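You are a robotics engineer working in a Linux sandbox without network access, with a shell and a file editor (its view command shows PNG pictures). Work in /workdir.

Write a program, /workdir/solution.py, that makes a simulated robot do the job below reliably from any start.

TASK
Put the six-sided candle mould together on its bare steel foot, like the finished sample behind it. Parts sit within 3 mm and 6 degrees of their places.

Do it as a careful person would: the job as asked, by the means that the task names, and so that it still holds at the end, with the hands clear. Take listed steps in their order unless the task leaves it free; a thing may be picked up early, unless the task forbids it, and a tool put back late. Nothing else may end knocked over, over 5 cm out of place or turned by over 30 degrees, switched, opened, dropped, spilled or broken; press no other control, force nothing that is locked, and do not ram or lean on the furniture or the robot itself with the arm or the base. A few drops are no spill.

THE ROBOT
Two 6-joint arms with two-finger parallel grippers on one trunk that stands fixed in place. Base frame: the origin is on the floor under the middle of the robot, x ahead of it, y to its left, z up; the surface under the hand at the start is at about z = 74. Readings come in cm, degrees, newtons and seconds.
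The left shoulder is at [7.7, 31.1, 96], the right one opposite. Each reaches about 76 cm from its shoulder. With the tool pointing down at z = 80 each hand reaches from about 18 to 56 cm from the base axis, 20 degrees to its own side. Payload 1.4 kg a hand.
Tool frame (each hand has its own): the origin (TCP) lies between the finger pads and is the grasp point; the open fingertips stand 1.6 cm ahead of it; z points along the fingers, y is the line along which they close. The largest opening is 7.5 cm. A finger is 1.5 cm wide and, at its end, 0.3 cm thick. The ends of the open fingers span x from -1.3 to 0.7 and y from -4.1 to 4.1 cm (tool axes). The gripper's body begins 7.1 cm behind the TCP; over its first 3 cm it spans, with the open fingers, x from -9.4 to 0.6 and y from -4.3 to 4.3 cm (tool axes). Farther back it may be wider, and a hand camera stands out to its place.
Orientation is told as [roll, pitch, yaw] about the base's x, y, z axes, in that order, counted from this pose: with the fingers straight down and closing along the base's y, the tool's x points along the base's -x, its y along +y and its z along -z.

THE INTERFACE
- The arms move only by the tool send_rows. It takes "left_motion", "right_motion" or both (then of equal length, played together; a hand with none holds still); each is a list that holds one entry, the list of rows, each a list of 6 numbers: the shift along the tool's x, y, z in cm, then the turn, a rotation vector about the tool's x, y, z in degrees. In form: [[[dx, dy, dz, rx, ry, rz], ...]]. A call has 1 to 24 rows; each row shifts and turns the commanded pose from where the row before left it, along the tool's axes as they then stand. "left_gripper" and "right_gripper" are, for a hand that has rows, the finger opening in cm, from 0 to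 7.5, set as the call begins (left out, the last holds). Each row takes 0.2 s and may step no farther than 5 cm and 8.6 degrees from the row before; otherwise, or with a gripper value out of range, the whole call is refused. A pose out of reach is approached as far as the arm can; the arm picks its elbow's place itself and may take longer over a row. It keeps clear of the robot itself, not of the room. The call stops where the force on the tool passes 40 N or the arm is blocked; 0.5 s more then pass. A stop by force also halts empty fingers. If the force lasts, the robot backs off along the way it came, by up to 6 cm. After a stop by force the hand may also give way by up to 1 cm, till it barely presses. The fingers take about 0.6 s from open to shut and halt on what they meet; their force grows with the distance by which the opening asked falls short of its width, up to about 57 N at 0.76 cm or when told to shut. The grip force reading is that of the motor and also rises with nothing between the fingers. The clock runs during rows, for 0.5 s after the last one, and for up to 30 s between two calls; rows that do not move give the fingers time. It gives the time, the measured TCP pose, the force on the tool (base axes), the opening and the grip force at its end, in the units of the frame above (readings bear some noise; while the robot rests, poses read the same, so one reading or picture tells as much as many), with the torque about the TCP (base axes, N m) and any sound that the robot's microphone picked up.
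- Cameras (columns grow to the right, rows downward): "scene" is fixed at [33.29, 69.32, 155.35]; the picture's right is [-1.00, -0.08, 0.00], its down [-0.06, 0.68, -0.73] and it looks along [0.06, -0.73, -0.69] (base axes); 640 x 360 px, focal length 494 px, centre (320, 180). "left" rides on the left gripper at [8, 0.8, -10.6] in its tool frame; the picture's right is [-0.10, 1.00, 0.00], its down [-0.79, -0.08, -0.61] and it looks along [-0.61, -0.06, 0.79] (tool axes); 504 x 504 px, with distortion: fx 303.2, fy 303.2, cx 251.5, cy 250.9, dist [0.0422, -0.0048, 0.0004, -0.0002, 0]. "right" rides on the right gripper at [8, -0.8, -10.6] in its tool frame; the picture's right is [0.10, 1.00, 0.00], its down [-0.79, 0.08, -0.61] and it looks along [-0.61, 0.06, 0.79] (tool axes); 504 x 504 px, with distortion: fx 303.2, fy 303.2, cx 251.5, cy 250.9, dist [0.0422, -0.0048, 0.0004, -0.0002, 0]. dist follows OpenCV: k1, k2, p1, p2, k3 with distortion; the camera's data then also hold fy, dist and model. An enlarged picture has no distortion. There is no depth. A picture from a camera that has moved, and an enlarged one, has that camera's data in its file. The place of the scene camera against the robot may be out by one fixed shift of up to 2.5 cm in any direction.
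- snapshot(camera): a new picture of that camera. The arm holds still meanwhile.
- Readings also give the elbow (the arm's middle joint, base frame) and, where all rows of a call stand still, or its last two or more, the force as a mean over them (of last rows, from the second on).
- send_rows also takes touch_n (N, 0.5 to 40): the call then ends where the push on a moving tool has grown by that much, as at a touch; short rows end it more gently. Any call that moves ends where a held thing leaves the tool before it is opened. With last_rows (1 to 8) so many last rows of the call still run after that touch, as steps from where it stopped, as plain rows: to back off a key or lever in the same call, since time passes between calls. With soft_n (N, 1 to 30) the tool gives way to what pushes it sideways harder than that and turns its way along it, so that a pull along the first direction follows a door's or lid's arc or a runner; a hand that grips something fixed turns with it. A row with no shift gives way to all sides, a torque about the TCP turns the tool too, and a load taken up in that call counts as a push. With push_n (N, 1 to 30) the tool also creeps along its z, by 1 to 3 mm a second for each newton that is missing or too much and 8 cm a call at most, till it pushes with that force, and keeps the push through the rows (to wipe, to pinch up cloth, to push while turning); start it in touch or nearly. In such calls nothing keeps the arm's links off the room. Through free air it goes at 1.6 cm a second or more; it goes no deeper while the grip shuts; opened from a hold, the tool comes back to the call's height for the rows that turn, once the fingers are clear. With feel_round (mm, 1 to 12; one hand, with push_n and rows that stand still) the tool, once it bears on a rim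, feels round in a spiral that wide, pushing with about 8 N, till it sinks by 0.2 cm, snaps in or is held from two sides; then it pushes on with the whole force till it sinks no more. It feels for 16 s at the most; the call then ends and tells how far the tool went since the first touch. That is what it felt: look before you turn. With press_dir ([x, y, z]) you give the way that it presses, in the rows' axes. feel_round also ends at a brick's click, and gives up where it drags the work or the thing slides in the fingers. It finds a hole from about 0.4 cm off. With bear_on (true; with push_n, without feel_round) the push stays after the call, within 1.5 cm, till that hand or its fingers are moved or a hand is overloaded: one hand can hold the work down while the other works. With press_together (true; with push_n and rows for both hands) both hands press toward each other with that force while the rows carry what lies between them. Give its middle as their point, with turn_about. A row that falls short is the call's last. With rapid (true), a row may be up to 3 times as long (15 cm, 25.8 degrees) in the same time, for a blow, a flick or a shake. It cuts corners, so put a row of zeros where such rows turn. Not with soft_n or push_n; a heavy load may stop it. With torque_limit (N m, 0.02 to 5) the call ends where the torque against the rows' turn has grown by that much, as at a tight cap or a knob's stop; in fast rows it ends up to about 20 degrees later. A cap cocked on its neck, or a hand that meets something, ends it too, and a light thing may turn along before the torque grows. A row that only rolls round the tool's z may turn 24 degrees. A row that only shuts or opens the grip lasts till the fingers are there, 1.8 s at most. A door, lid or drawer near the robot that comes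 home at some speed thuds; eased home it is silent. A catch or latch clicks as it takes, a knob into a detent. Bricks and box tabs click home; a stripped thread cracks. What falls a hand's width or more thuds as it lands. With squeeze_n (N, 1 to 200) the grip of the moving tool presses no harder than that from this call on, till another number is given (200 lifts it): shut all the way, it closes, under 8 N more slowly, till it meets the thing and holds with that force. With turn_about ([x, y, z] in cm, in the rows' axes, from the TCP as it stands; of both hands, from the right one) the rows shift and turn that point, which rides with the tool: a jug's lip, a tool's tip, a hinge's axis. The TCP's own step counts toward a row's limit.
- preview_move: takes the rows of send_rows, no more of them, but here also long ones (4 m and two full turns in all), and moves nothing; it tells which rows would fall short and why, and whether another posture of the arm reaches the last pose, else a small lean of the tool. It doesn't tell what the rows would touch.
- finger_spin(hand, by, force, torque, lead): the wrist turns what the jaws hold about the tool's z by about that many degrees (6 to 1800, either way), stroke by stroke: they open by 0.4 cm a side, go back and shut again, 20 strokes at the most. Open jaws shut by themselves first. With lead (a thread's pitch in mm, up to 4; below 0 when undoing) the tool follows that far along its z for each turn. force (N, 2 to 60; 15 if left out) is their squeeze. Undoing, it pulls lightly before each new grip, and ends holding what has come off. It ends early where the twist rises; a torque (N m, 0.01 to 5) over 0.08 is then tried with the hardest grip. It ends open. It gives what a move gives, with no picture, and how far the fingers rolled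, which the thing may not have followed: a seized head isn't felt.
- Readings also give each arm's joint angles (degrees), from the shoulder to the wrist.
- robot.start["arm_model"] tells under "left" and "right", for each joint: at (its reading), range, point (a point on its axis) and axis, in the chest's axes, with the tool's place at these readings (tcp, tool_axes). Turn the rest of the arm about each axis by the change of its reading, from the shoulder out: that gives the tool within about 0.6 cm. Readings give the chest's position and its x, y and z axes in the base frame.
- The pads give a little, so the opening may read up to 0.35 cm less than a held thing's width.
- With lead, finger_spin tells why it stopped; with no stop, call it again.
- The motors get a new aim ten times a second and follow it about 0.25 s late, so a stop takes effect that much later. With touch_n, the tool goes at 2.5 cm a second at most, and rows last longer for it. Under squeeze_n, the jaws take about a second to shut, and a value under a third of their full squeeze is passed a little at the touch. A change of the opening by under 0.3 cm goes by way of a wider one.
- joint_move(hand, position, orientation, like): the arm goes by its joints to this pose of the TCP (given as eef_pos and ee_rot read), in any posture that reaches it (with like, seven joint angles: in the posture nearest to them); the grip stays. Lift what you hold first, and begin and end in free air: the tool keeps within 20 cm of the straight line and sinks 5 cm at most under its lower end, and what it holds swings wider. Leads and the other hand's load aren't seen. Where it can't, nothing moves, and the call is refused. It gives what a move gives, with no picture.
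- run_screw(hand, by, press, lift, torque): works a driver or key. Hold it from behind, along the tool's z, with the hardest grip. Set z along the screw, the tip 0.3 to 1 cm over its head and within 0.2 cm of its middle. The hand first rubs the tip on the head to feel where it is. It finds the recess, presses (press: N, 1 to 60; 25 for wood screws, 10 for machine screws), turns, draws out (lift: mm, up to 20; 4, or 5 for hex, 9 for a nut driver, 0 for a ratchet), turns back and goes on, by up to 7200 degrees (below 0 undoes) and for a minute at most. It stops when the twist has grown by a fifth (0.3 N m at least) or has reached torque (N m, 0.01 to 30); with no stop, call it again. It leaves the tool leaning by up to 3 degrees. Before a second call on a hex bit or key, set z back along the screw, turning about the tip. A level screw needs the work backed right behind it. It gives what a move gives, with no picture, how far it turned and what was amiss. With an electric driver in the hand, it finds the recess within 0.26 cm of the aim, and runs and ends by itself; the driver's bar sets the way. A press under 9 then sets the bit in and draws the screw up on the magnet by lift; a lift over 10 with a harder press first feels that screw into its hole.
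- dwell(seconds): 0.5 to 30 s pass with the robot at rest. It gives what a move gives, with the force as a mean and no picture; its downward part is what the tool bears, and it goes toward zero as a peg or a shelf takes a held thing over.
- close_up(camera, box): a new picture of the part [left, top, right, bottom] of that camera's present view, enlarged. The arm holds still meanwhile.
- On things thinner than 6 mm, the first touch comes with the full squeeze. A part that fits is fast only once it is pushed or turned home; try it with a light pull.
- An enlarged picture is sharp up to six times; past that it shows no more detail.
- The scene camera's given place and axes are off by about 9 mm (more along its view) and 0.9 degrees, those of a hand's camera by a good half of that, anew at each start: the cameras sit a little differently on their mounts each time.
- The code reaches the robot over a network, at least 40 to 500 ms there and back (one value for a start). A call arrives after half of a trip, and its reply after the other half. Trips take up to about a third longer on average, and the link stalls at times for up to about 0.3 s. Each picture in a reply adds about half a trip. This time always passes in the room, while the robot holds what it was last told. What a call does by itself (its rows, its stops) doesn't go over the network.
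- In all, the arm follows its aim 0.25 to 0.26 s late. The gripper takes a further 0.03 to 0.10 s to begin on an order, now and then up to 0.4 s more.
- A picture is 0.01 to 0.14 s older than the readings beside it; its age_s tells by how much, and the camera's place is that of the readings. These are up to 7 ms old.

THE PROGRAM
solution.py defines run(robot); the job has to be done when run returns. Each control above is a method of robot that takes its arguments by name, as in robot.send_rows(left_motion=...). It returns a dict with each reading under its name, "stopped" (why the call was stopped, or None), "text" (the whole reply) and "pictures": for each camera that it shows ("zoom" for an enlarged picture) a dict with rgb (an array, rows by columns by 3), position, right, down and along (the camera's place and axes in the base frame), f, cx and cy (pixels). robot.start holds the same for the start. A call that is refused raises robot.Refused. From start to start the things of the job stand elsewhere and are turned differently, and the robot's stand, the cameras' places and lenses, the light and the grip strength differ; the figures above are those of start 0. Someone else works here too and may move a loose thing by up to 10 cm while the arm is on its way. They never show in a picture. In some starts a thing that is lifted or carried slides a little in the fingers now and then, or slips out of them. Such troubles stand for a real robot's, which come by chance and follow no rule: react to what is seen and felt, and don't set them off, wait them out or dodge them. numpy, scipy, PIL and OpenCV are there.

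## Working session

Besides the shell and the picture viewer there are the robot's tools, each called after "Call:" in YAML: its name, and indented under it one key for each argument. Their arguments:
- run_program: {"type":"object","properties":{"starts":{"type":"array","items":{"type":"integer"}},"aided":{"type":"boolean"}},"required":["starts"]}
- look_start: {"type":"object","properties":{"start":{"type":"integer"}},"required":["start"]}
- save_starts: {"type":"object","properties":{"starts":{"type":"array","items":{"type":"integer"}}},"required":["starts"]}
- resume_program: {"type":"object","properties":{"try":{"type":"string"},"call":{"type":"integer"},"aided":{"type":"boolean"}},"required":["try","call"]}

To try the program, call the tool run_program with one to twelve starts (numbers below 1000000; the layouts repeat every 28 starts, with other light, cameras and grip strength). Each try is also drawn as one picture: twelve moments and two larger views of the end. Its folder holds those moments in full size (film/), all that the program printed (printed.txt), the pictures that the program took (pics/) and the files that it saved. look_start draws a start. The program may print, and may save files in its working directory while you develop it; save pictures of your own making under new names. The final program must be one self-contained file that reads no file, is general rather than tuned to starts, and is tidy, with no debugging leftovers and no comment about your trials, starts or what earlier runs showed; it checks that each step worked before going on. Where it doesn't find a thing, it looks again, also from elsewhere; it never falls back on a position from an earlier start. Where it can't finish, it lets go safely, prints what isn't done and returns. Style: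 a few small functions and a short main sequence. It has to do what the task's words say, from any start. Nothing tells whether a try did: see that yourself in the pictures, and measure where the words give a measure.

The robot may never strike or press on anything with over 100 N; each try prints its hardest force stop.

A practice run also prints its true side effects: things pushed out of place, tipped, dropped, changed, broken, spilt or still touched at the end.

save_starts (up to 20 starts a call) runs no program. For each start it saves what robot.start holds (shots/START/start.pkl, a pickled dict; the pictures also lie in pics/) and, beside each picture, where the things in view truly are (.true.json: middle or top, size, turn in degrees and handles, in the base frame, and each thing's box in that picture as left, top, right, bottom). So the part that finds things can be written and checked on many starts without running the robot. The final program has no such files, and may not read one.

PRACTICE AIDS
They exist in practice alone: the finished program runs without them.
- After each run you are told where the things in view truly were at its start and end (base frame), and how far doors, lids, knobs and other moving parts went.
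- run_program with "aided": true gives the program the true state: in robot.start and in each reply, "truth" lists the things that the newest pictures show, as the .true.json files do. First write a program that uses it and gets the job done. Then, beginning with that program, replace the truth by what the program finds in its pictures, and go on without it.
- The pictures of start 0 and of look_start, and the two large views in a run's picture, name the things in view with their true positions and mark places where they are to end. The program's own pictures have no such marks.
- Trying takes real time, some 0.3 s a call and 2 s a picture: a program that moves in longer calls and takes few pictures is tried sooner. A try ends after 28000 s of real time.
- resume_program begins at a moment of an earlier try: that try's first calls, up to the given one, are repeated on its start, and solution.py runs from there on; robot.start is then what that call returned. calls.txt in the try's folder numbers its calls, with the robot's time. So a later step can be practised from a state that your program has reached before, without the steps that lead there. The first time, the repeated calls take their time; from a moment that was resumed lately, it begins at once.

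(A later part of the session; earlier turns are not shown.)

```bash
cd /workdir; sed -n 1,420p solution.py
```

```text
"""Puts the six-sided candle mould together on its foot: two halves, collar, wick pin and centring cap.

The parts are found by fitting their shapes to the hand cameras' pictures. Each is picked, aligned over its place by
sight, lowered step by step and looked at again once it is let go.
"""
import collections
import functools
import itertools

import cv2
import numpy as np
from scipy.optimize import least_squares
from scipy.spatial import cKDTree
from scipy.spatial.transform import Rotation

# ---------------------------------------------------------------- geometry (cm, degrees)

TABLE = 74.0
WORK_MIDDLE = np.array([46.0, 0.0, TABLE])
DOWN = np.diag([-1.0, 1.0, -1.0])


def turn(vector):
    return Rotation.from_rotvec(vector, degrees=True).as_matrix()


def rot(axis, degrees):
    c, s = np.cos(np.radians(degrees)), np.sin(np.radians(degrees))
    return np.array({'x': [[1, 0, 0], [0, c, -s], [0, s, c]],
                     'y': [[c, 0, s], [0, 1, 0], [-s, 0, c]],
                     'z': [[c, -s, 0], [s, c, 0], [0, 0, 1]]}[axis], float)


def pose(R=np.eye(3), p=(0, 0, 0)):
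    T = np.eye(4)
    T[:3, :3], T[:3, 3] = R, p
    return T


def shift(x=0.0, y=0.0, z=0.0):
    return pose(p=(x, y, z))


def spin(axis, degrees):
    return pose(rot(axis, degrees))


def raised(T, height):
    return shift(z=height) @ T


def inv(T):
    return pose(T[:3, :3].T, -T[:3, :3].T @ T[:3, 3])


def apply(T, points):
    return np.asarray(points) @ T[:3, :3].T + T[:3, 3]


def twist(T):
    """A pose as shift and rotation vector."""
    return np.r_[T[:3, 3], Rotation.from_matrix(T[:3, :3]).as_rotvec(degrees=True)]


def untwist(v):
    return pose(turn(v[3:]), v[:3])


def square(R):
    U, _, V = np.linalg.svd(R)
    return U @ V


def unit(v):
    return v / (np.linalg.norm(v, axis=-1, keepdims=True) + 1e-12)


def heading(v):
    return np.degrees(np.arctan2(v[1], v[0]))


def tilt(T):
    return np.degrees(np.arccos(np.clip(T[2, 2], -1, 1)))


def between(A, B, share):
    turned = Rotation.from_matrix(A[:3, :3].T @ B[:3, :3]).as_rotvec(degrees=True)
    return pose(A[:3, :3] @ turn(turned * share), A[:3, 3] + (B[:3, 3] - A[:3, 3]) * share)


def apart(A, B):
    """Distance and angle between two poses."""
    change = twist(inv(A) @ B)
    return np.linalg.norm(change[:3]), np.linalg.norm(change[3:])


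# ---------------------------------------------------------------- shapes of the parts

def sweep(grid, ring):
    """Faces and edges of a closed profile (first axis) swept through stations (second axis)."""
    above = np.roll(grid, -1, 0)
    faces = np.stack([grid[:, :-1], grid[:, 1:], above[:, 1:], above[:, :-1]], 2)
    normals = unit(np.cross(faces[:, :, 2] - faces[:, :, 0], faces[:, :, 3] - faces[:, :, 1]))
    along = np.stack([grid[:, :-1], grid[:, 1:], np.roll(normals, 1, 0), normals], 2)
    if ring:
        across = np.stack([grid[:, :-1], above[:, :-1], np.roll(normals, 1, 1), normals], 2)
    else:
        ends = [unit(np.cross(grid[:, j], above[:, j]).sum(0)) for j in (0, -1)]
        sides = np.concatenate([normals[:, :1] * 0 + ends[0], normals, normals[:, :1] * 0 - ends[1]], 1)
        across = np.stack([grid, above, sides[:, :-1], sides[:, 1:]], 2)
    return faces.reshape(-1, 4, 3), np.r_[along.reshape(-1, 4, 3), across.reshape(-1, 4, 3)]


def lathe(profile, sides, used=None):
    """A solid of revolution; a profile point is (distance of the flats from the axis, height)."""
    angle = np.arange((used or sides) + 1) * 2 * np.pi / sides
    corner = 1 / np.cos(np.pi / sides) if sides == 6 else 1.0
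    grid = [np.c_[r * corner * np.cos(angle), r * corner * np.sin(angle), z + 0 * angle] for r, z in profile]
    return sweep(np.array(grid), used is None)


def spoke(direction):
    grid = [[(r, y, z) for r in (0.85, 1.8)] for y, z in ((-0.2, 0.9), (-0.2, 1.3), (0.2, 1.3), (0.2, 0.9))]
    return sweep(apply(spin('z', direction), grid), False)


def box(xs, ys, zs):
    section = [(0, 0), (0, 1), (1, 1), (1, 0)]
    return sweep(np.array([[(x, ys[i], zs[j]) for x in xs] for i, j in section], float), False)


def cloud(faces, spacing):
    """Points that cover faces."""
    points = []
    for a, b, c, d in faces:
        u, v = (np.linspace(0, 1, 2 + int(np.linalg.norm(side, axis=1).max() / spacing))[:, None]
                for side in ([b - a, c - d], [d - a, c - b]))
        points.append(((a + (b - a) * u) * (1 - v[:, None]) + (d + (c - d) * u) * v[:, None]).reshape(-1, 3))
    points = np.concatenate(points)
    return points[np.unique((points / spacing * 1.5).round(), axis=0, return_index=True)[1]]


class Shape:
    """A thing's faces and its edges, cut into short pieces, with the kind of colour that it has."""

    def __init__(self, paint, *solids, symmetry=360, clear=False):
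        self.paint, self.symmetry, self.clear = paint, symmetry, clear
        self.faces = np.concatenate([solid[0] for solid in solids])
        pieces = []
        for a, b, n1, n2 in np.concatenate([solid[1] for solid in solids]):
            count = max(1, round(np.linalg.norm(b - a) / 0.6))
            pieces += [(a + (b - a) * i / count, a + (b - a) * (i + 1) / count, n1, n2) for i in range(count)]
        self.pieces = np.array(pieces)
        self.corners = np.unique(self.pieces[:, :2].reshape(-1, 3).round(3), axis=0)
        self.middle = (self.corners.min(0) + self.corners.max(0)) / 2

    def cloud(self):
        return cloud(self.faces, 0.7)

    def at(self, T):
        """The shape at a pose, as a solid for another shape."""
        return apply(T, self.faces), self.pieces @ T[:3, :3].T + np.outer((1, 1, 0, 0), T[:3, 3])

    def about(self, T, change):
        """A pose after a change in the shape's own axes, about its middle."""
        return T @ shift(*self.middle) @ change @ shift(*-self.middle)

    def alike(self, T, like):
        """Of the poses in which the shape looks the same, the one nearest to another pose."""
        return min((T @ spin('z', yaw) for yaw in range(0, 360, self.symmetry)), key=lambda U: apart(U, like)[1])

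    def resting(self, R):
        """The pose, turned by R, in which the shape rests on the table with its middle over x = y = 0."""
        return pose(R, (*-(R @ self.middle)[:2], TABLE - (self.corners @ R[2]).min()))

    def edges(self, eye):
        """The pieces that face an eye, and their weights: outlines count more than creases."""
        a, b, n1, n2 = self.pieces.transpose(1, 0, 2)
        front1, front2 = ((eye - a) * n1).sum(1) > 0, ((eye - a) * n2).sum(1) > 0
        crease = np.clip(1.1 - 1.15 * (n1 * n2).sum(1), 0, 0.6) * ((n1 * n2).sum(1) < 0.9)
        weight = np.where(front1 != front2, 1.0, crease * front1) * np.linalg.norm(b - a, axis=1)
        return self.pieces[weight > 0, :2], weight[weight > 0]

    def patches(self, eye):
        """Points spread over the faces that look toward an eye."""
        f = self.faces
        area = (np.cross(f[:, 2] - f[:, 0], f[:, 3] - f[:, 1]) * unit(eye - f[:, 0])).sum(1).clip(0)
        rng = np.random.default_rng(0)
        f = f[rng.choice(len(f), 40, p=area / area.sum())]
        u, v = rng.uniform(0.2, 0.8, (2, 40, 1))
        return (f[:, 0] * (1 - u) + f[:, 1] * u) * (1 - v) + (f[:, 3] * (1 - u) + f[:, 2] * u) * v


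FLOOR, RIM, BOSS, PIN_SEAT = 1.8, 2.9, 2.3, 0.4    # heights on the foot
HALF_TALL, LEDGE, CAP_SKIRT = 8.5, 4.0, 0.9
PIN_LONG, PIN_IN_BLOCK, BLOCK_TALL = 12.5, 0.5, 2.6

FOOT = Shape('pale', lathe([(0, 0.15), (5.5, 0.15), (5.5, 1.7), (5.4, FLOOR), (0, FLOOR)], 48),
             lathe([(3.0, FLOOR), (3.0, RIM), (2.56, RIM), (2.36, 2.6), (2.36, FLOOR)], 6),
             lathe([(0.71, FLOOR), (0.71, BOSS), (0.43, BOSS), (0.22, 2.09), (0.22, FLOOR)], 16), symmetry=60)
HALF = Shape('pale', lathe([(2.0, 0), (2.25, 0), (2.3, 0.15), (2.3, 3.7), (2.61, LEDGE), (2.3, LEDGE),
                            (2.3, 8.35), (2.23, HALF_TALL), (2.0, HALF_TALL)], 6, 3), clear=True)
COLLAR = Shape('red', lathe([(2.5, 0), (2.85, 0), (2.85, 1.4), (2.49, 1.4), (2.345, 1.15), (2.345, 0.25)], 6),
               symmetry=60)
CAP = Shape('black', lathe([(2.5, 0), (2.8, 0), (2.8, 1.2), (2.7, 1.3), (1.8, 1.3), (1.8, CAP_SKIRT),
                            (2.35, CAP_SKIRT), (2.35, 0.25)], 6),
            lathe([(0.62, 0.3), (0.865, 0.3), (0.865, 1.6), (0.265, 1.6), (0.265, 1.0)], 16),
            *[spoke(direction) for direction in (30, 150, 270)], symmetry=120)
PIN = Shape('yellow', lathe([(0, 0), (0.14, 0.06), (0.2, 0.2), (0.2, 12.3), (0.14, 12.44), (0, PIN_LONG)], 16),
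            symmetry=20)
BLOCK = Shape('yellow', lathe([(0, 0), (2.0, 0), (2.0, BLOCK_TALL), (0.34, BLOCK_TALL), (0.24, 2.45),
                               (0, 2.45)], 24), symmetry=15)

SEATS = {HALF: FLOOR, COLLAR: FLOOR + LEDGE, PIN: PIN_SEAT, CAP: FLOOR + HALF_TALL - CAP_SKIRT}
PLINTH = 2.4
SAMPLE = Shape('pale', box((-6.5, 6.5), (-6, 6), (0, PLINTH)), FOOT.at(shift(z=PLINTH)),
               HALF.at(shift(z=PLINTH + FLOOR) @ spin('z', 180)),
               *[shape.at(shift(z=PLINTH + height)) for shape, height in SEATS.items()])

FACING = spin('z', -90)    # the mould's frame when its front is toward the robot
NEAR_TWINS = {HALF: (60, -60), CAP: (60,)}    # turns about its axis after which a part looks almost the same


def stances(shape, fallen=False):
    """The poses in which a thing may be met on the table."""
    if shape is SAMPLE:
        turns = [rot('z', yaw) @ FACING[:3, :3] for yaw in (-10, 0, 10)]
    elif shape is PIN:
        turns = [rot('z', yaw) @ rot('x', 90) for yaw in range(0, 180, 4)]
    else:
        lying = [rot('x', 90)] + [rot('x', -94) @ rot('z', wall) for wall in (-60, 0, 60)]
        leans = [np.eye(3)] + lying * (shape is HALF and fallen)
        turns = [rot('z', yaw) @ lean for lean in leans for yaw in range(0, shape.symmetry, 12)]
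    return [shape.resting(R) for R in turns]


OPEN = 7.5
FINGER_PLATE = [(0.65, 0, -3.0), (0.65, 0, 1.6), (-0.5, 0, 1.6), (-1.29, 0, 0.83), (-2.18, 0, -0.31)]
FINGER_INNER = [(0.5, 0, 1.6), (-0.5, 0, 1.6), (-0.8, 0, 1.36), (-1.29, 0, 0.83), (-2.18, 0, -0.31)]
FINGER_OUTER = [(0.65, 0.14, 1.26), (0.65, 0.244, 0.88), (0.65, 0.446, -0.25), (0.65, 0.62, -1.22),
                (0.65, 0.717, -1.54), (0.65, 1.367, -3.09)]


def finger_outline():
    """The open fingers' edges as the hand's own camera sees them, in the tool frame."""
    edges = [(a, b, (1, 0, 0), (-1, 0, 0)) for side in (1, -1) for line in (FINGER_INNER, FINGER_OUTER)
             for a, b in itertools.pairwise((np.array(line) + (0, OPEN / 2, 0)) * (1, side, 1))]
    return Shape('black', (np.zeros((0, 4, 3)), np.array(edges)), clear=True)


def finger_faces(opening):
    """Faces a little larger than the fingers, in the tool frame."""
    levels = ((1.7, -0.7, 0.75, 0.3), (-1.4, -3.2, 0.75, 0.8), (-4.3, -5.7, 0.75, 2.0), (-5.3, -9.5, 0.75, 2.4),
              (-7.1, -9.5, 0.75, 2.4))
    corners = [[(x0, -0.06, z), (x1, -0.06, z), (x1, y, z), (x0, y, z)] for z, x0, x1, y in levels]
    finger = sweep(np.array(corners).transpose(1, 0, 2), False)[0] + (0, opening / 2, 0)
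    return np.r_[finger, finger * (1, -1, 1)]


BODY = np.r_[box((-9.6, 0.9), (-4.6, 4.6), (-10, -6.6))[0], box((-9.6, 0.9), (-5.5, 5.5), (-24, -10))[0]]
CAMERA = box((0.9, 10.2), (-2.6, 2.6), (-13.6, -9.6))[0]


@functools.cache
def hand_cloud(opening):
    """Points on the fingers, the gripper's body, the wrist and the camera, in the tool frame."""
    return np.r_[cloud(finger_faces(opening), 0.8), cloud(np.r_[BODY, CAMERA], 1.5)]


# ---------------------------------------------------------------- vision

FAIR_MATCH, GOOD_MATCH, SURE_MATCH = 0.35, 0.5, 0.68    # shares of a shape's edges that a picture bears out


def ramp(x, low, high):
    return np.clip((x - low) / (high - low), 0, 1)


class View:
    """A picture without distortion, its camera's pose, and faces that are known to block the sight."""

    def __init__(self, picture, camera, blockers=np.zeros((0, 4, 3))):
        self.camera, self.blockers, self.f = camera, blockers, picture['f']
        self.centre = np.array([picture['cx'], picture['cy']]) - 0.5
        self.rgb = np.ascontiguousarray(picture['rgb'])
        if 'dist' in picture:
            K = np.array([[self.f, 0, self.centre[0]], [0, self.f, self.centre[1]], [0, 0, 1]])
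            self.rgb = cv2.undistort(self.rgb, K, np.array(picture['dist']))
        self.image = cv2.GaussianBlur(self.rgb.astype(np.float32), (0, 0), 0.8)
        self.size = np.array(self.rgb.shape[1::-1])

    @property
    def eye(self):
        return self.camera[:3, 3]

    def moved(self, change):
        """The same picture after a correction of its camera's pose."""
        self.camera, self.blockers = change @ self.camera, apply(change, self.blockers)
        return self

    def pixels(self, points):
        p = (points - self.eye) @ self.camera[:3, :3]
        return self.centre + self.f * p[..., :2] / np.maximum(p[..., 2:], 0.1)

    def shows(self, points, blockers=None):
        """Which points lie in the picture with nothing in front of them."""
        px = self.pixels(points)
        faces = self.blockers if blockers is None else np.r_[self.blockers, blockers]
        corners, rays = np.r_[faces[:, :3], faces[:, [0, 2, 3]]] - self.eye, points - self.eye
        normal = np.cross(corners[:, 1] - corners[:, 0], corners[:, 2] - corners[:, 0])
        depth = (normal * corners[:, 0]).sum(1)
        hit = np.abs(rays @ normal.T) * (1 - 0.03 / np.linalg.norm(rays, axis=1))[:, None] > np.abs(depth)
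        for i in range(3):
            hit &= (rays @ np.cross(corners[:, i], corners[:, (i + 1) % 3]).T) * depth > 0
        return (px > 2).all(1) & (px < self.size - 3).all(1) & ~hit.any(1)

    def paint(self, kind):
        """How much each pixel has a kind of colour."""
        r, g, b = np.log(self.image + 4).transpose(2, 0, 1)
        red = ramp(r - g, 0.25, 0.5) * ramp(g - b, 0.45, 0.25)
        yellow = ramp(g - b, 0.15, 0.3) * ramp(r - b, 0.25, 0.45)
        black = ramp(g - np.percentile(g, 80), -0.3, -0.55) * (1 - red) * (1 - yellow)
        pale = ramp(r - b - min(np.percentile(r - b, 15), -0.1), 0.06, 0.16) * (1 - red) * (1 - black)
        return {'red': red, 'yellow': yellow, 'black': black, 'pale': pale}[kind]

    def unexplained(self):
        """The pixels that no blocker covers."""
        free = np.ones(self.rgb.shape[:2], np.uint8)
        ahead = ((self.blockers - self.eye) @ self.camera[:3, 2]).min(1, initial=9) > 1
        for corners in self.pixels(self.blockers[ahead]).round().astype(np.int32):
            cv2.fillConvexPoly(free, corners, 0)
        return free

    def steps(self, pieces, reach):
        """Colour steps across edge pieces: the pieces' normals, the steps' places and their strengths."""
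        a, b = self.pixels(pieces[:, 0]), self.pixels(pieces[:, 1])
        middle, normal = (a + b) / 2, unit((b - a) @ [[0, 1], [-1, 0]])
        across = np.arange(-reach - 2, reach + 3)
        grid = (middle[:, None, None] + (b - a)[:, None, None] * np.linspace(-0.4, 0.4, 7)[:, None, None]
                + normal[:, None, None] * across[:, None]).astype(np.float32).reshape(-1, len(across), 2)
        profile = cv2.remap(self.image, grid, None, cv2.INTER_LINEAR, borderMode=cv2.BORDER_REPLICATE)
        profile = profile.reshape(len(a), 7, -1, 3).mean(1)
        slope = np.linalg.norm(profile[:, 2:] - profile[:, :-2], axis=2) / 2
        before, peak, after = slope[:, :-2], slope[:, 1:-1], slope[:, 2:]
        strength = np.where((peak > before) & (peak >= after), peak ** 2 / (peak ** 2 + 2.0 ** 2), 0)
        place = across[2:-2] + np.clip((before - after) / np.minimum(2 * (before + after) - 4 * peak, -1e-6), -.5, .5)
        best = np.argsort(-strength, axis=1)[:, :8]
        place = (normal * middle).sum(1)[:, None] + np.take_along_axis(place, best, 1)
        return normal, place, np.take_along_axis(strength, best, 1)


def visible_edges(shape, T, view):
    pieces, weight = shape.edges(apply(inv(T), view.eye))
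    seen = view.shows(apply(T, pieces.mean(1)), None if shape.clear else apply(T, shape.faces))
    return pieces[seen], weight[seen], weight[seen].sum() / weight.sum()


def edge_terms(T, middle, evidence, blur):
    """Normal equations that draw a pose toward the colour steps found in one view, and its match there."""
    view, points, weight, (normal, place, strength) = evidence
    p = apply(inv(view.camera) @ T, points)
    miss = place - (normal * (view.centre + view.f * p[:, :2] / p[:, 2:])).sum(1)[:, None]
    match = strength * np.exp(-0.5 * (miss / blur) ** 2)
    best = (np.arange(len(points)), match.argmax(1))
    miss, match = miss[best], match[best] * weight
    slope = np.c_[normal, -(normal * p[:, :2]).sum(1) / p[:, 2]] * view.f / p[:, 2:] @ view.camera[:3, :3].T @ T[:3, :3]
    J = np.c_[slope, np.radians(np.cross(points - middle, slope))]
    return (J.T * match) @ J / blur ** 2, (J.T * match) @ miss / blur ** 2, match.sum()


def slide(shape, start, evidence, guess, spread, blur):
    """Lets a pose slide into the nearest colour steps. Gives its merit, its match and the pose."""
    T, centre = start, shift(*shape.middle)
    for blur in np.geomspace(blur, 1.0, 7):
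        terms = [edge_terms(T, shape.middle, e, blur) for e in evidence]
        drift = twist(inv(guess @ centre) @ T @ centre)
        H = sum(term[0] for term in terms) + np.diag(1 / spread ** 2)
        T = shape.about(T, untwist(np.linalg.solve(H, sum(term[1] for term in terms) - drift / spread ** 2)))
    match = sum(edge_terms(T, shape.middle, e, 1.0)[2] for e in evidence) / sum(e[2].sum() for e in evidence)
    return match - 0.002 * ((drift / spread) ** 2).sum(), match, T


def fit(shape, guess, views, slack, lean, swing=None):
    """The pose near a guess at which a shape's edges match the views best, and the match from 0 to 1.

    The guess may be off by about slack (cm), lean (degrees of tilt) and swing (degrees about its axis).
    """
    rng = np.random.default_rng(0)
    spread = np.r_[np.ones(3) * slack, lean, lean, 0.1 if shape in (PIN, BLOCK) else swing or lean]
    hop = np.minimum(spread, (0.35, 0.35, 0.35, 1.5, 1.5, 2.0))
    T, match = guess, 0.0
    for scatter, count in ((spread, 32), (hop, 24), (hop, 12), (0 * hop, 1)):
        evidence, wide = [], 1.5
        for view in views:
            pieces, weight, _ = visible_edges(shape, T, view)
            if len(pieces) > 5:
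                zoom = view.f / np.linalg.norm(apply(T, shape.middle) - view.eye)
                wide = max(wide, zoom * (scatter[0] + 0.05 * scatter[3]) / 2)
                evidence.append((view, pieces.mean(1), weight, view.steps(apply(T, pieces), int(4 * wide))))
        if not evidence:
            return guess, 0.0
        starts = [T] + [shape.about(T, untwist(rng.normal(size=6) * scatter * 0.7)) for _ in range(count - 1)]
        blurs = itertools.cycle((1.5, wide, max(1.5, wide / 2), max(1.5, wide / 3)))
        _, match, T = max((slide(shape, start, evidence, guess, spread, blur) for start, blur in zip(starts, blurs)),
                          key=lambda result: result[0])
    return T, match


def track(shape, guess, views, lean, slacks=(0.4, 1.0, 2.0)):
    """Like fit, but with more and more slack as long as the match is not convincing."""
    T, match = guess, 0.0
    for slack in slacks:
        if match < SURE_MATCH:
            U, wider = fit(shape, guess, views, slack, lean * slack / slacks[0])
            if wider > match + 0.04:
                T, match = U, wider
    return T, match
```

```bash
cd /workdir; sed -n 420,960p solution.py
```

```text
def painted(shape, T, view):
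    """The share of a shape's visible surface that has its colour."""
    points = apply(T, shape.patches(apply(inv(T), view.eye)))
    x, y = view.pixels(points[view.shows(points)]).round().astype(int).T
    return view.paint(shape.paint)[y, x].mean() if len(x) > 4 else 0.0


def edge_maps(view, step):
    """For eight directions, how clearly an edge runs that way within about step pixels of each pixel."""
    image = cv2.GaussianBlur(view.image, (0, 0), max(0.3, step / 6))
    dx, dy = cv2.Sobel(image, -1, 1, 0, scale=1 / 8), cv2.Sobel(image, -1, 0, 1, scale=1 / 8)
    xx, yy, xy = (dx * dx).sum(2), (dy * dy).sum(2), (dx * dy).sum(2)
    strength, angle = (xx + yy) / (xx + yy + (4.0 / max(1, step / 4)) ** 2), np.arctan2(2 * xy, xx - yy) / 2
    maps = np.array([cv2.GaussianBlur(strength * np.cos(angle - k * np.pi / 8) ** 8, (0, 0), step / 2.5)
                     for k in range(8)])
    return np.sqrt(maps) - 0.7 * np.sqrt(maps.mean(0))


def search(shape, view, stances, centre, reach, step=0.4, keep=4):
    """The likeliest places of a shape on the table; stances are its possible poses at x = y = 0."""
    grid = np.mgrid[-reach:reach + 0.01:step, -reach:reach + 0.01:step].reshape(2, -1).T + centre[:2]
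    zoom = view.f / np.linalg.norm(np.r_[centre[:2], TABLE] - view.eye)
    paint = view.paint(shape.paint) * view.unexplained()
    if shape is PIN:
        paint = cv2.dilate(paint, np.ones((int(step * zoom) | 1,) * 2))
    maps, found = edge_maps(view, step * zoom), []
    tiles = np.unique((grid - centre[:2] + 4) // 8, axis=0, return_inverse=True)[1].ravel()
    for tile, stance in itertools.product(range(tiles.max() + 1), stances):
        spots = np.pad(grid[tiles == tile], ((0, 0), (0, 1)))
        T = shift(*spots.mean(0)) @ stance
        eye = apply(inv(T), view.eye)

        def cells(points):
            px = view.pixels(apply(stance, points) + spots[:, None]).round().astype(int)
            return px[..., 1].clip(0, view.size[1] - 1), px[..., 0].clip(0, view.size[0] - 1)

        colour = paint[cells(shape.patches(eye)[:16])].mean(1)
        spots, colour = spots[colour > 0.35], colour[colour > 0.35]
        if len(spots):
            pieces, weight = shape.edges(eye)
            pieces = pieces[np.searchsorted(weight.cumsum(), np.linspace(0.003, 0.997, 120) * weight.sum())]
            dx, dy = np.diff(view.pixels(apply(T, pieces)), axis=1)[:, 0].T
            way = np.round(np.arctan2(dx, -dy) / np.pi * 8).astype(int) % 8
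            score = maps[(way, *cells(pieces.mean(1)))].mean(1) * (0.4 + 0.6 * colour)
            found.append((score.max(), shift(*spots[score.argmax()]) @ stance))
    best = []
    for score, T in sorted(found, key=lambda item: -item[0]):
        gaps = [np.abs(twist(inv(U @ shift(*shape.middle)) @ T @ shift(*shape.middle))) for _, U in best]
        if len(best) < keep and all(gap[:3].max() > 1.5 or gap[3:].max() > 25 for gap in gaps):
            best.append((score, T))
    return best


# ---------------------------------------------------------------- kinematics (joint angles in degrees)

SHOULDER = {'left': np.array([6.0, 30.0, 96.0]), 'right': np.array([6.0, -30.0, 96.0])}
UPPER_ARM, FOREARM, WRIST_DROP = 26.4, np.array([24.5, 0, 6.0]), 7.4
WRIST = np.array([-4.4, 0.0, -16.63])
LOWEST = np.array([-140.0, -88, 20, -88, -88, -118])
HIGHEST = np.array([140.0, 118, 175, 88, 88, 118])
DECK_FRONT, DECK_TOP = 17.0, 84.6    # the plate on which the arms stand
ARM_RADIUS = 6.3


def tool_pose(yaw, pitch, place):
    """Fingers down, leaning forward by pitch, the whole turned by yaw."""
    return pose(rot('z', yaw) @ rot('y', -pitch) @ DOWN, place)


def forward(side, q):
    R = rot('z', q[0])
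    p = SHOULDER[side] + R @ [2.0, 0, 0]
    for angle, link in ((q[1], (0, 0, UPPER_ARM)), (q[2] - 90, FOREARM), (q[3] - 90, (0, 0, -WRIST_DROP))):
        R = R @ rot('y', angle)
        p = p + R @ link
    R = R @ rot('x', -q[4]) @ rot('z', -q[5]) @ DOWN
    return pose(R, p - R @ WRIST)


def inverse(side, T):
    """The joint angles for a tool pose; the elbow comes out straight where the pose is too far."""
    w = apply(T, WRIST) - SHOULDER[side]
    M = rot('z', -heading(w)) @ T[:3, :3] @ DOWN
    pitch, fore = np.arctan2(M[0, 2], M[2, 2]), np.linalg.norm(FOREARM)
    r, h = np.hypot(w[0], w[1]) - 2.0 + WRIST_DROP * np.sin(pitch), w[2] + WRIST_DROP * np.cos(pitch)
    bend = np.arccos(np.clip((r * r + h * h - UPPER_ARM ** 2 - fore ** 2) / (2 * UPPER_ARM * fore), -1, 1))
    q2 = np.arctan2(r, h) - np.arctan2(fore * np.sin(bend), UPPER_ARM + fore * np.cos(bend))
    q3 = bend + np.arctan2(FOREARM[2], FOREARM[0])
    q5, q6 = np.arcsin(np.clip(M[1, 2], -1, 1)), -np.arctan2(M[1, 0], M[1, 1])
    return np.r_[heading(w), np.degrees([q2, q3, pitch - q2 - q3 + np.pi, q5, q6])]


def margin(side, q):
    """The room that a posture has, in degrees: to the joints' limits, the full stretch and the robot's own body."""
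    hand = apply(forward(side, q), hand_cloud(OPEN))
    to_deck = np.maximum(hand[:, 0] - DECK_FRONT, hand[:, 2] - DECK_TOP).min()
    x, y, z = ((hand - SHOULDER[side]) @ rot('z', q[0]) @ rot('y', q[1])).T
    to_arm = np.sqrt(x ** 2 + y ** 2 + (z - z.clip(-1, 12)) ** 2).min() - ARM_RADIUS
    return min((q - LOWEST).min(), (HIGHEST - q).min(), (q[2] - 14) ** 2 / 130, 6 * min(to_deck, to_arm))


# ---------------------------------------------------------------- arms

FRICTION = np.array([0.35, 0.8, 0.65, 0.5, 0.4, 0.4])    # how far each joint trails its aim
TREMOR = np.array([1.0, 1.5, -1.5, 1.3, 1.3, 1.3])     # a shake of the aims that just frees the joints
SHUT = 0.1    # under this opening nothing is between the fingers


class Trouble(Exception):
    """A step has not worked."""


def camera_pose(picture):
    return pose(square(np.c_[picture['right'], picture['down'], picture['along']]), picture['position'])


class Arm:
    """One arm with its gripper and camera. Poses are true ones: the joints' offsets are allowed for."""

    def __init__(self, robot, side):
        self.robot, self.side = robot, side
        self.note(robot.start)
        self.aim, self.offset = self.joints, np.zeros(6)
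        self.first = robot.start['pictures'][side]
        self.told_mount = self.mount = inv(self.tool) @ camera_pose(self.first)
        self.load, self.grip = None, None    # the part in the hand and its pose in the tool frame

    def note(self, reply):
        R = Rotation.from_euler('xyz', reply[self.side + '_ee_rot'], degrees=True).as_matrix() @ DOWN
        self.joints = inverse(self.side, pose(R, reply[self.side + '_eef_pos']))
        self.opening = reply[self.side + '_opening']

    @property
    def tool(self):
        return forward(self.side, self.joints + self.offset)

    def solve(self, T):
        return inverse(self.side, T) - self.offset

    def spare(self, T):
        return margin(self.side, self.solve(T))

    def send(self, aims, step=4.0, **options):
        """Runs through joint aims, with rows put in where two are more than a step apart."""
        way, within = [self.aim], np.clip(aims, LOWEST, HIGHEST)
        if np.abs(within - aims).max() > 7:
            raise Trouble(f'the {self.side} arm does not reach')
        for aim in within:
            length, angle = apart(forward(self.side, way[-1]), forward(self.side, aim))
            count = int(max(length, angle / 1.8, np.abs(aim - way[-1]).max() / 1.2) / step) + 1
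            way += list(np.linspace(way[-1], aim, count + 1)[1:])
        for first in range(0, len(way) - 1, 24):
            batch = way[first:first + 25]
            poses = [forward(self.side, q) for q in batch]
            rows = [twist(inv(A) @ B).tolist() for A, B in itertools.pairwise(poses)]
            reply = self.robot.send_rows(**{self.side + '_motion': [rows]}, **options)
            self.note(reply)
            distance, angle = apart(forward(self.side, self.joints), poses[-1])
            if reply['stopped'] or 'out of reach' in reply['text'] or distance > 3.5 or angle > 8:
                self.aim = self.joints
                raise Trouble(f"the {self.side} arm stopped: {reply['stopped'] or 'it fell short'}")
            self.aim = batch[-1]
            if self.load and self.opening < SHUT:
                raise Trouble(f'the {self.load.name} has slipped out')

    def fingers(self, opening, squeeze=200):
        self.send([self.aim] * 7, **{self.side + '_gripper': opening}, squeeze_n=squeeze)

    def swing(self, goal, step=3.0):
        self.send([self.solve(goal)], step)

    def line(self, goal, step=1.0):
        """Goes straight to a pose, the aims leading by what friction takes."""
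        start = self.tool
        length, angle = apart(start, goal)
        count = int(max(length, angle / 2) / step) + 2
        path = np.array([self.solve(between(start, goal, share)) for share in np.linspace(0, 1, count + 1)])
        lead = FRICTION * np.tanh(np.gradient(path, axis=0) * count / max(length, 0.3) / 0.15)
        self.send([*(path + lead), path[-1] + lead[-1]])

    def nudge(self, goal):
        """Makes up a small shortfall: the aims move on by what the joints lack."""
        self.send([self.aim + self.solve(goal) - self.joints] * 3)

    def rise(self, height):
        """Goes straight up, or as far up as it reaches."""
        while height > 0 and self.spare(raised(self.tool, height)) < 1:
            height -= 0.5
        if height > 0:
            self.line(raised(self.tool, height), 0.5)

    def settle(self, goal, strength=0.9):
        """Shakes the friction out of the joints, so that they come to rest close to a pose near by."""
        q = self.solve(goal)
        self.send([q + strength * TREMOR * (-1) ** i * max(0.0, 1 - i / 16) for i in range(19)])
        miss = self.joints - self.aim
        self.aim = self.aim + miss - np.clip(miss, -0.3, 0.3) * 0.6

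    def frame(self, T):
        """A view that only serves to tell what the camera would have in its picture at a tool pose."""
        return View(self.first, T @ self.mount, apply(T, finger_faces(self.opening)))

    def picture(self, points=None):
        """A picture of the hand's camera; with points, enlarged to hold them."""
        if points is None:
            picture = self.robot.snapshot(camera=self.side)['pictures'][self.side]
        else:
            size = len(self.first['rgb'])
            px = self.frame(self.tool).pixels(points).clip(0, size)
            half = np.clip(np.ptp(px, axis=0).max() / 2 + 14, size / 12, size / 2 - 1)
            middle = np.clip((px.min(0) + px.max(0)) / 2, half, size - 1 - half)
            corners = [int(value) for value in (*(middle - half), *(middle + half))]
            picture = self.robot.close_up(camera=self.side, box=corners)['pictures']['zoom']
        self.joints = inverse(self.side, camera_pose(picture) @ inv(self.told_mount))
        return picture

    def find_mount(self):
        """Finds how the camera truly sits, from the open fingers in its pictures."""
        views = [View(picture, self.told_mount) for picture in (self.first, self.picture())]
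        T, match = fit(finger_outline(), np.eye(4), views, 0.7, 0.5)
        self.mount = inv(T) @ self.told_mount
        return match > 0.6

    def peer(self, eye, target):
        """The tool pose that has the camera at an eye point and a target in the picture, clear of the fingers."""
        sight = np.subtract(target, eye)
        T = tool_pose(heading(sight), np.degrees(np.arccos(-unit(sight)[2])) - 16, eye)
        return T @ shift(*-self.mount[:3, 3])

    def perch(self):
        """The pose in which the arm is out of the way while its camera watches the work."""
        return self.peer((20, np.sign(SHOULDER[self.side][1]) * 39, TABLE + 32), WORK_MIDDLE + (0, 0, 7))


# ---------------------------------------------------------------- what is on the table, and ways round it

WORK_WIDE, WORK_DEEP = 37, 24    # from the foot: beyond these stand other people's things and the wall
TALLEST = 19


class Thing:
    def __init__(self, name, shape):
        self.name, self.shape = name, shape
        self.T = None       # its pose, None while it is not known
        self.seat = None    # its pose on the foot, once it sits there
        self.last = None    # where it was before it was lost

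    @property
    def middle(self):
        return apply(self.T, self.shape.middle)

    @property
    def corners(self):
        return apply(self.T, self.shape.corners)

    def lose(self):
        if self.T is not None:
            self.last, self.T, self.seat = self.middle, None, None


def exits(arm, T, room):
    """Poses with room to travel that lie at or above a pose, each with its lift; the hand may have to straighten."""
    inward, least = unit((SHOULDER[arm.side] - T[:3, 3]) * (1, 1, 0)), min(room(T) - 0.3, 1.5)
    easy, found = tool_pose(heading(-inward), 25, T[:3, 3]), [(0, T)]
    for lift in (2, 4, 6, 8, 11, 14, 18, 22):
        options = (shift(*inward * back) @ raised(between(T, easy, share), lift)
                   for share in (0, lift / 25) for back in (0, 2, 4, 7, 10, 14))
        clear = (U for U in options if arm.spare(U) > 2.5
                 and all(room(between(T, U, share)) > least for share in np.linspace(0.1, 1, 10)))
        found += [(lift, U) for U in itertools.islice(clear, 1)]
    return [(lift, U) for lift, U in found if room(U) > 2]


class Bench:
    """The arms and the things, as far as they are known."""

    def __init__(self, robot):
        self.arms = [Arm(robot, 'left'), Arm(robot, 'right')]
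        self.foot, self.sample = Thing('foot', FOOT), Thing('sample', SAMPLE)
        self.block, self.pin = Thing('pin block', BLOCK), Thing('wick pin', PIN)
        self.collar, self.cap = Thing('collar', COLLAR), Thing('cap', CAP)
        self.halves = [Thing('first half', HALF), Thing('second half', HALF)]
        self.parts = [*self.halves, self.collar, self.pin, self.cap]
        self.things = [self.foot, self.sample, self.collar, self.block, self.pin, self.cap, *self.halves]
        self.calibrated = False
        self.tried = collections.Counter()    # how often each arm has used each grasp on each part

    def other(self, arm):
        return self.arms[arm is self.arms[0]]

    def by_nearness(self, point):
        return sorted(self.arms, key=lambda arm: np.linalg.norm(SHOULDER[arm.side] - point))

    def seated(self):
        return [part for part in self.parts if part.seat is not None]

    def missing(self):
        return [thing for thing in self.things if thing.T is None]

    def known(self, *left_out):
        """The things whose pose is known, with those on the foot and in the hands brought up to date."""
        for part in self.seated():
            part.T = self.foot.T @ part.seat
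        for arm in self.arms:
            if arm.load:
                arm.load.T = arm.tool @ arm.grip
        return [thing for thing in self.things if thing.T is not None and thing not in left_out]

    def over(self, thing, base):
        """Whether a thing is on or in another."""
        return base.T is not None and np.linalg.norm((thing.middle - base.middle)[:2]) < base.shape.corners[:, 0].max()

    def obstacles(self, *left_out):
        clouds = [apply(thing.T, thing.shape.cloud) for thing in self.known(*left_out)]
        return cKDTree(np.concatenate([np.zeros((1, 3)), *clouds]))

    def blockers(self, *wanted):
        """The faces that may hide some things; the pin shows through the clear halves."""
        things = self.known(*wanted, *self.halves * (self.pin in wanted))
        hands = [apply(arm.tool, np.r_[finger_faces(arm.opening), BODY]) for arm in self.arms]
        return np.concatenate(hands + [apply(thing.T, thing.shape.faces) for thing in things])

    def view(self, arm, points=None, *wanted):
        picture = arm.picture(points)
        return View(picture, arm.tool @ arm.mount, self.blockers(*wanted))

    def border(self, points):
        """How far points keep from whatever stands outside the working area."""
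        x, y, z = (points - (WORK_MIDDLE if self.foot.T is None else self.foot.T[:3, 3])).T
        return np.minimum(np.maximum(WORK_WIDE - np.abs(y), z - TALLEST), WORK_DEEP - x).min()

    def clearance(self, arm):
        """A function that tells how much room a hand and its load have at a pose; 2 is enough to travel."""
        points = hand_cloud(round(arm.opening))
        if arm.load:
            points = np.r_[points, apply(arm.grip, arm.load.shape.cloud)]
        tree, floor = self.obstacles(arm.load), TABLE + (15 if self.missing() else -0.5)

        def room(T):
            moved = apply(T, points)
            nearest = tree.query(moved, distance_upper_bound=3)[0].min()
            return min(nearest, moved[:, 2].min() - floor, self.border(moved), arm.spare(T) + 2, 3)
        return room

    def route(self, arm, goal):
        """The lowest clear way to a pose: up, across and down. None if there is none."""
        room = self.clearance(arm)
        if arm.spare(goal) > 1.5:
            ways = itertools.product(exits(arm, arm.tool, room), exits(arm, goal, room))
            for (_, first), (_, last) in sorted(ways, key=lambda way: way[0][0] + way[1][0]):
                across = np.linspace(inverse(arm.side, first), inverse(arm.side, last), 30)
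                if all(room(forward(arm.side, q)) > 2 for q in across):
                    return first, last
        return None

    def travel(self, arm, goal):
        way = self.route(arm, goal)
        if way is None:
            raise Trouble(f'the {arm.side} arm has no clear way')
        if apart(arm.tool, way[0])[0] > 0.3:
            arm.line(way[0])
        arm.swing(way[1], 2.0 if arm.load else 3.0)
        if apart(way[1], goal)[0] > 0.3:
            arm.line(goal)

    def park(self, arm):
        if apart(arm.tool, arm.perch())[0] > 2:
            self.travel(arm, arm.perch())

    def visit(self, arm, target, distance, swerve=0):
        """Brings an arm's camera to look at a point from high above the things. False if it cannot."""
        for slope, off in itertools.product((35, 45, 25, 55), (0, -20, 20)):
            sight = rot('z', heading(target - SHOULDER[arm.side]) + swerve + off) @ rot('y', -slope) @ (0, 0, -1)
            goal = arm.peer(target - distance * sight, target)
            goal = raised(goal, max(0, TABLE + 21 - goal[2, 3]))
            if arm.spare(goal) > 6 and goal[0, 3] > 20 and self.route(arm, goal):
                self.park(self.other(arm))
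                self.travel(arm, goal)
                return True
        return False


# ---------------------------------------------------------------- finding things

FOOT_VIEWS = [(46, 0, 0), (34, 30, 0), (34, -25, 0), (46, 0, 14), (46, 0, -14), (40, 50, 0)]
VIEWPOINTS = [(0, -14), (-3, 12), (-10, -12), (-12, 10), (10, -5), (8, 18), (3, -26), (10, 5), (-5, 24)]


def has_colour(shape, T, view):
    return painted(shape, T, view) > (0.25 if shape is PIN else 0.45)


def confirm(bench, arm, thing, rough, poses, slack=0.5, lean=1.5):
    """A thing's pose and match, from an enlarged picture of where it seems to be."""
    shape, middle = thing.shape, apply(rough, thing.shape.middle)
    corners = apply(rough, shape.corners)
    view = bench.view(arm, corners + unit(corners - middle), thing)
    ray = unit(middle - view.eye)
    guesses = [shift(*ray * depth) @ T for _, T in search(shape, view, poses, middle, 2.5, 0.25, 3)
               for depth in ((0,) if slack < 1 else (-2.5, 0, 2.5))]
    T, match = max([fit(shape, T, [view], slack, lean, 5) for T in guesses] + [(rough, 0)], key=lambda r: r[1])
    for twin in NEAR_TWINS.get(shape, ()):
        T, match = max((T, match), fit(shape, T @ spin('z', twin), [view], 0.3, lean), key=lambda r: r[1])
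    return T, match * (has_colour(shape, T, view) and visible_edges(shape, T, view)[2] > 0.25)


def seek(bench, arm, thing, wide, centre, reach, slack=0.5, lean=1.5):
    """Searches a wide view for a thing on the table and checks the likely places. True if it was found."""
    shape, poses = thing.shape, stances(thing.shape, thing.last is not None)
    wide.blockers, tree, tried = bench.blockers(thing), bench.obstacles(thing), []
    for score, T in search(shape, wide, poses, centre, reach, 0.5, 12):
        middle = apply(T, shape.middle)
        free = (tree.query(apply(T, shape.cloud))[0] < 0.4).mean() < 0.1
        fresh = len(tried) < 3 and all(np.linalg.norm(middle - place) > 2 for place in tried)
        if score > 0.17 and free and fresh and (thing is bench.foot or middle[0] < bench.foot.T[0, 3] + WORK_DEEP):
            tried.append(middle)
            T, match = confirm(bench, arm, thing, T, poses, slack, lean)
            if match > GOOD_MATCH and abs(apply(T, shape.corners)[:, 2].min() - TABLE) < 2.5 * slack:
                thing.T = T
                return True
    return False


def adjust(arms, sightings):
    """Sets the joint offsets that make all sightings of the foot agree, and gives the foot's pose."""
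    def foot(x):
        return pose(rot('z', x[14]) @ FACING[:3, :3], (x[12], x[13], TABLE))

    def misses(x):
        seen = [forward(arm.side, joints + x[:12].reshape(2, 6)[arms.index(arm)]) @ T for arm, joints, T in sightings]
        return np.r_[np.concatenate([twist(inv(foot(x)) @ T) / (0.25, 0.25, 0.2, 0.4, 0.4, 0.3) for T in seen]),
                     x[:12] / np.tile((0.6, 0.7, 0.7, 2.0, 1.3, 2.2), 2)]

    x = least_squares(misses, np.r_[np.zeros(12), WORK_MIDDLE[:2], 0], loss='soft_l1', f_scale=2).x
    arms[0].offset, arms[1].offset = x[:6], x[6:12]
    return foot(x)


def calibrate(bench):
    """Finds the foot, and from three views of it by each arm the offsets of their joints."""
    foot, sightings = bench.foot, []
    for arm in bench.arms:
        bench.park(arm)
    for arm in bench.arms:
        count = 0
        for distance, swerve, aside in FOOT_VIEWS:
            target, reach = (WORK_MIDDLE + (0, aside, 0), 24) if foot.T is None else (foot.T[:3, 3], 12)
            if count < 3 and bench.visit(arm, target, distance, swerve) and (count or arm.find_mount()):
                if seek(bench, arm, foot, bench.view(arm), target, reach, 1.5, 3):
                    sightings.append((arm, arm.joints, inv(arm.tool) @ FOOT.alike(foot.T, FACING)))
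                    foot.T = adjust(bench.arms, sightings)
                    count += 1
        if not count:
            raise Trouble(f'the {arm.side} camera has not found the foot')
    bench.calibrated = True


def find_pin(bench, arm):
    """Looks whether the pin stands in its block or, once lost, in the mould. True if it does."""
    groups = []
    if bench.block.T is not None:
        groups.append([raised(bench.block.T, PIN_IN_BLOCK)])
    if bench.pin.last is not None:
        leaning = [spin('z', yaw) @ shift(x=-foot, z=FLOOR) @ spin('y', np.degrees(np.arctan2(foot + 1.9, HALF_TALL)))
                   for yaw in range(0, 360, 30) for foot in (0, 1.9)]
        groups.append([bench.foot.T @ T for T in [shift(z=PIN_SEAT), *leaning]])
    for guesses in groups:
        view = bench.view(arm, np.concatenate([apply(T, PIN.corners) for T in guesses]), bench.pin)
        fits = [fit(PIN, T, [view], 0.3, 2.5) for T in guesses]
        T, match = max(fits, key=lambda result: result[1] * painted(PIN, result[0], view))
        if match > GOOD_MATCH and has_colour(PIN, T, view):
            bench.pin.T = T
            return True
    return False


def find(bench, arm, thing, wide):
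    centre = bench.foot.T[:3, 3]
    if thing is bench.sample:
        seek(bench, arm, thing, wide, centre + (20, 0, 0), 12)
    elif thing is not bench.pin or (not find_pin(bench, arm) and thing.last is not None):
        seek(bench, arm, thing, wide, centre, 40)


def survey(bench):
    """Looks for the things whose place is not known: where they last were, then all over the table."""
    targets = [np.r_[thing.last[:2], TABLE] for thing in bench.missing() if thing.last is not None][:1]
    targets += [bench.foot.T[:3, 3] + (x, y, 0) for x, y in VIEWPOINTS]
    for swerve, target in itertools.product((0, 35), targets):
        if not bench.missing():
            return
        arm = next((arm for arm in bench.by_nearness(target) if bench.visit(arm, target, 44, swerve)), None)
        if arm:
            wide = bench.view(arm)
            for thing in bench.missing():
                find(bench, arm, thing, wide)
    if bench.missing():
        raise Trouble('not found: ' + ', '.join(thing.name for thing in bench.missing()))


def still_there(bench, arm, thing):
    """A thing's pose if a close look finds it about where it was, else None."""
    poses = [spin('z', yaw) @ shift(*-thing.middle[:2]) @ thing.T for yaw in (-6, 0, 6)]
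    T, match = confirm(bench, arm, thing, thing.T, poses)
    T = thing.shape.alike(T, thing.T)
    return T if match > FAIR_MATCH and apart(T, thing.T)[1] < 20 else None


def recheck(bench):
    """Forgets the tall things that are plainly no longer where they were."""
    for thing in bench.known(*[arm.load for arm in bench.arms]):
        if thing.shape in (BLOCK, HALF) and not bench.over(thing, bench.foot):
            points, blockers = apply(thing.T, thing.shape.cloud[::8]), bench.blockers(thing)
            seeing = [arm for arm in bench.arms if arm.frame(arm.tool).shows(points, blockers).mean() > 0.8]
            if seeing and all(still_there(bench, arm, thing) is None for arm in seeing):
                lose(bench, thing)


def lose(bench, thing):
    """Forgets a thing's pose; the pin and the block that it stands in are lost together."""
    together = (bench.pin, bench.block)
    if thing in together and bench.pin.T is not None and bench.over(bench.pin, bench.block):
        for each in together:
            if all(arm.load is not each for arm in bench.arms):
                each.lose()
    thing.lose()


# ---------------------------------------------------------------- choosing grasps

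Grasp = collections.namedtuple('Grasp', 'pose opening width cost')    # the tool in the part's frame; cost at a seat
Move = collections.namedtuple('Move', 'cost arm part index target final')    # final: target is a seat on the foot

ENTRY = {HALF: RIM - FLOOR, COLLAR: HALF_TALL - LEDGE, PIN: FLOOR + HALF_TALL - PIN_SEAT,
         CAP: PIN_SEAT + PIN_LONG - SEATS[CAP]}    # how far above its seat a part is free of the mould
SPOTS = [(-12, 0), (-9, 10), (-9, -10), (0, 14), (0, -14), (-6, 20), (-6, -20), (-17, 8), (-17, -8), (-14, 18),
         (-14, -18)]    # from the foot, to set parts down
STEEPEST = 65    # the most that a hand may lean
```

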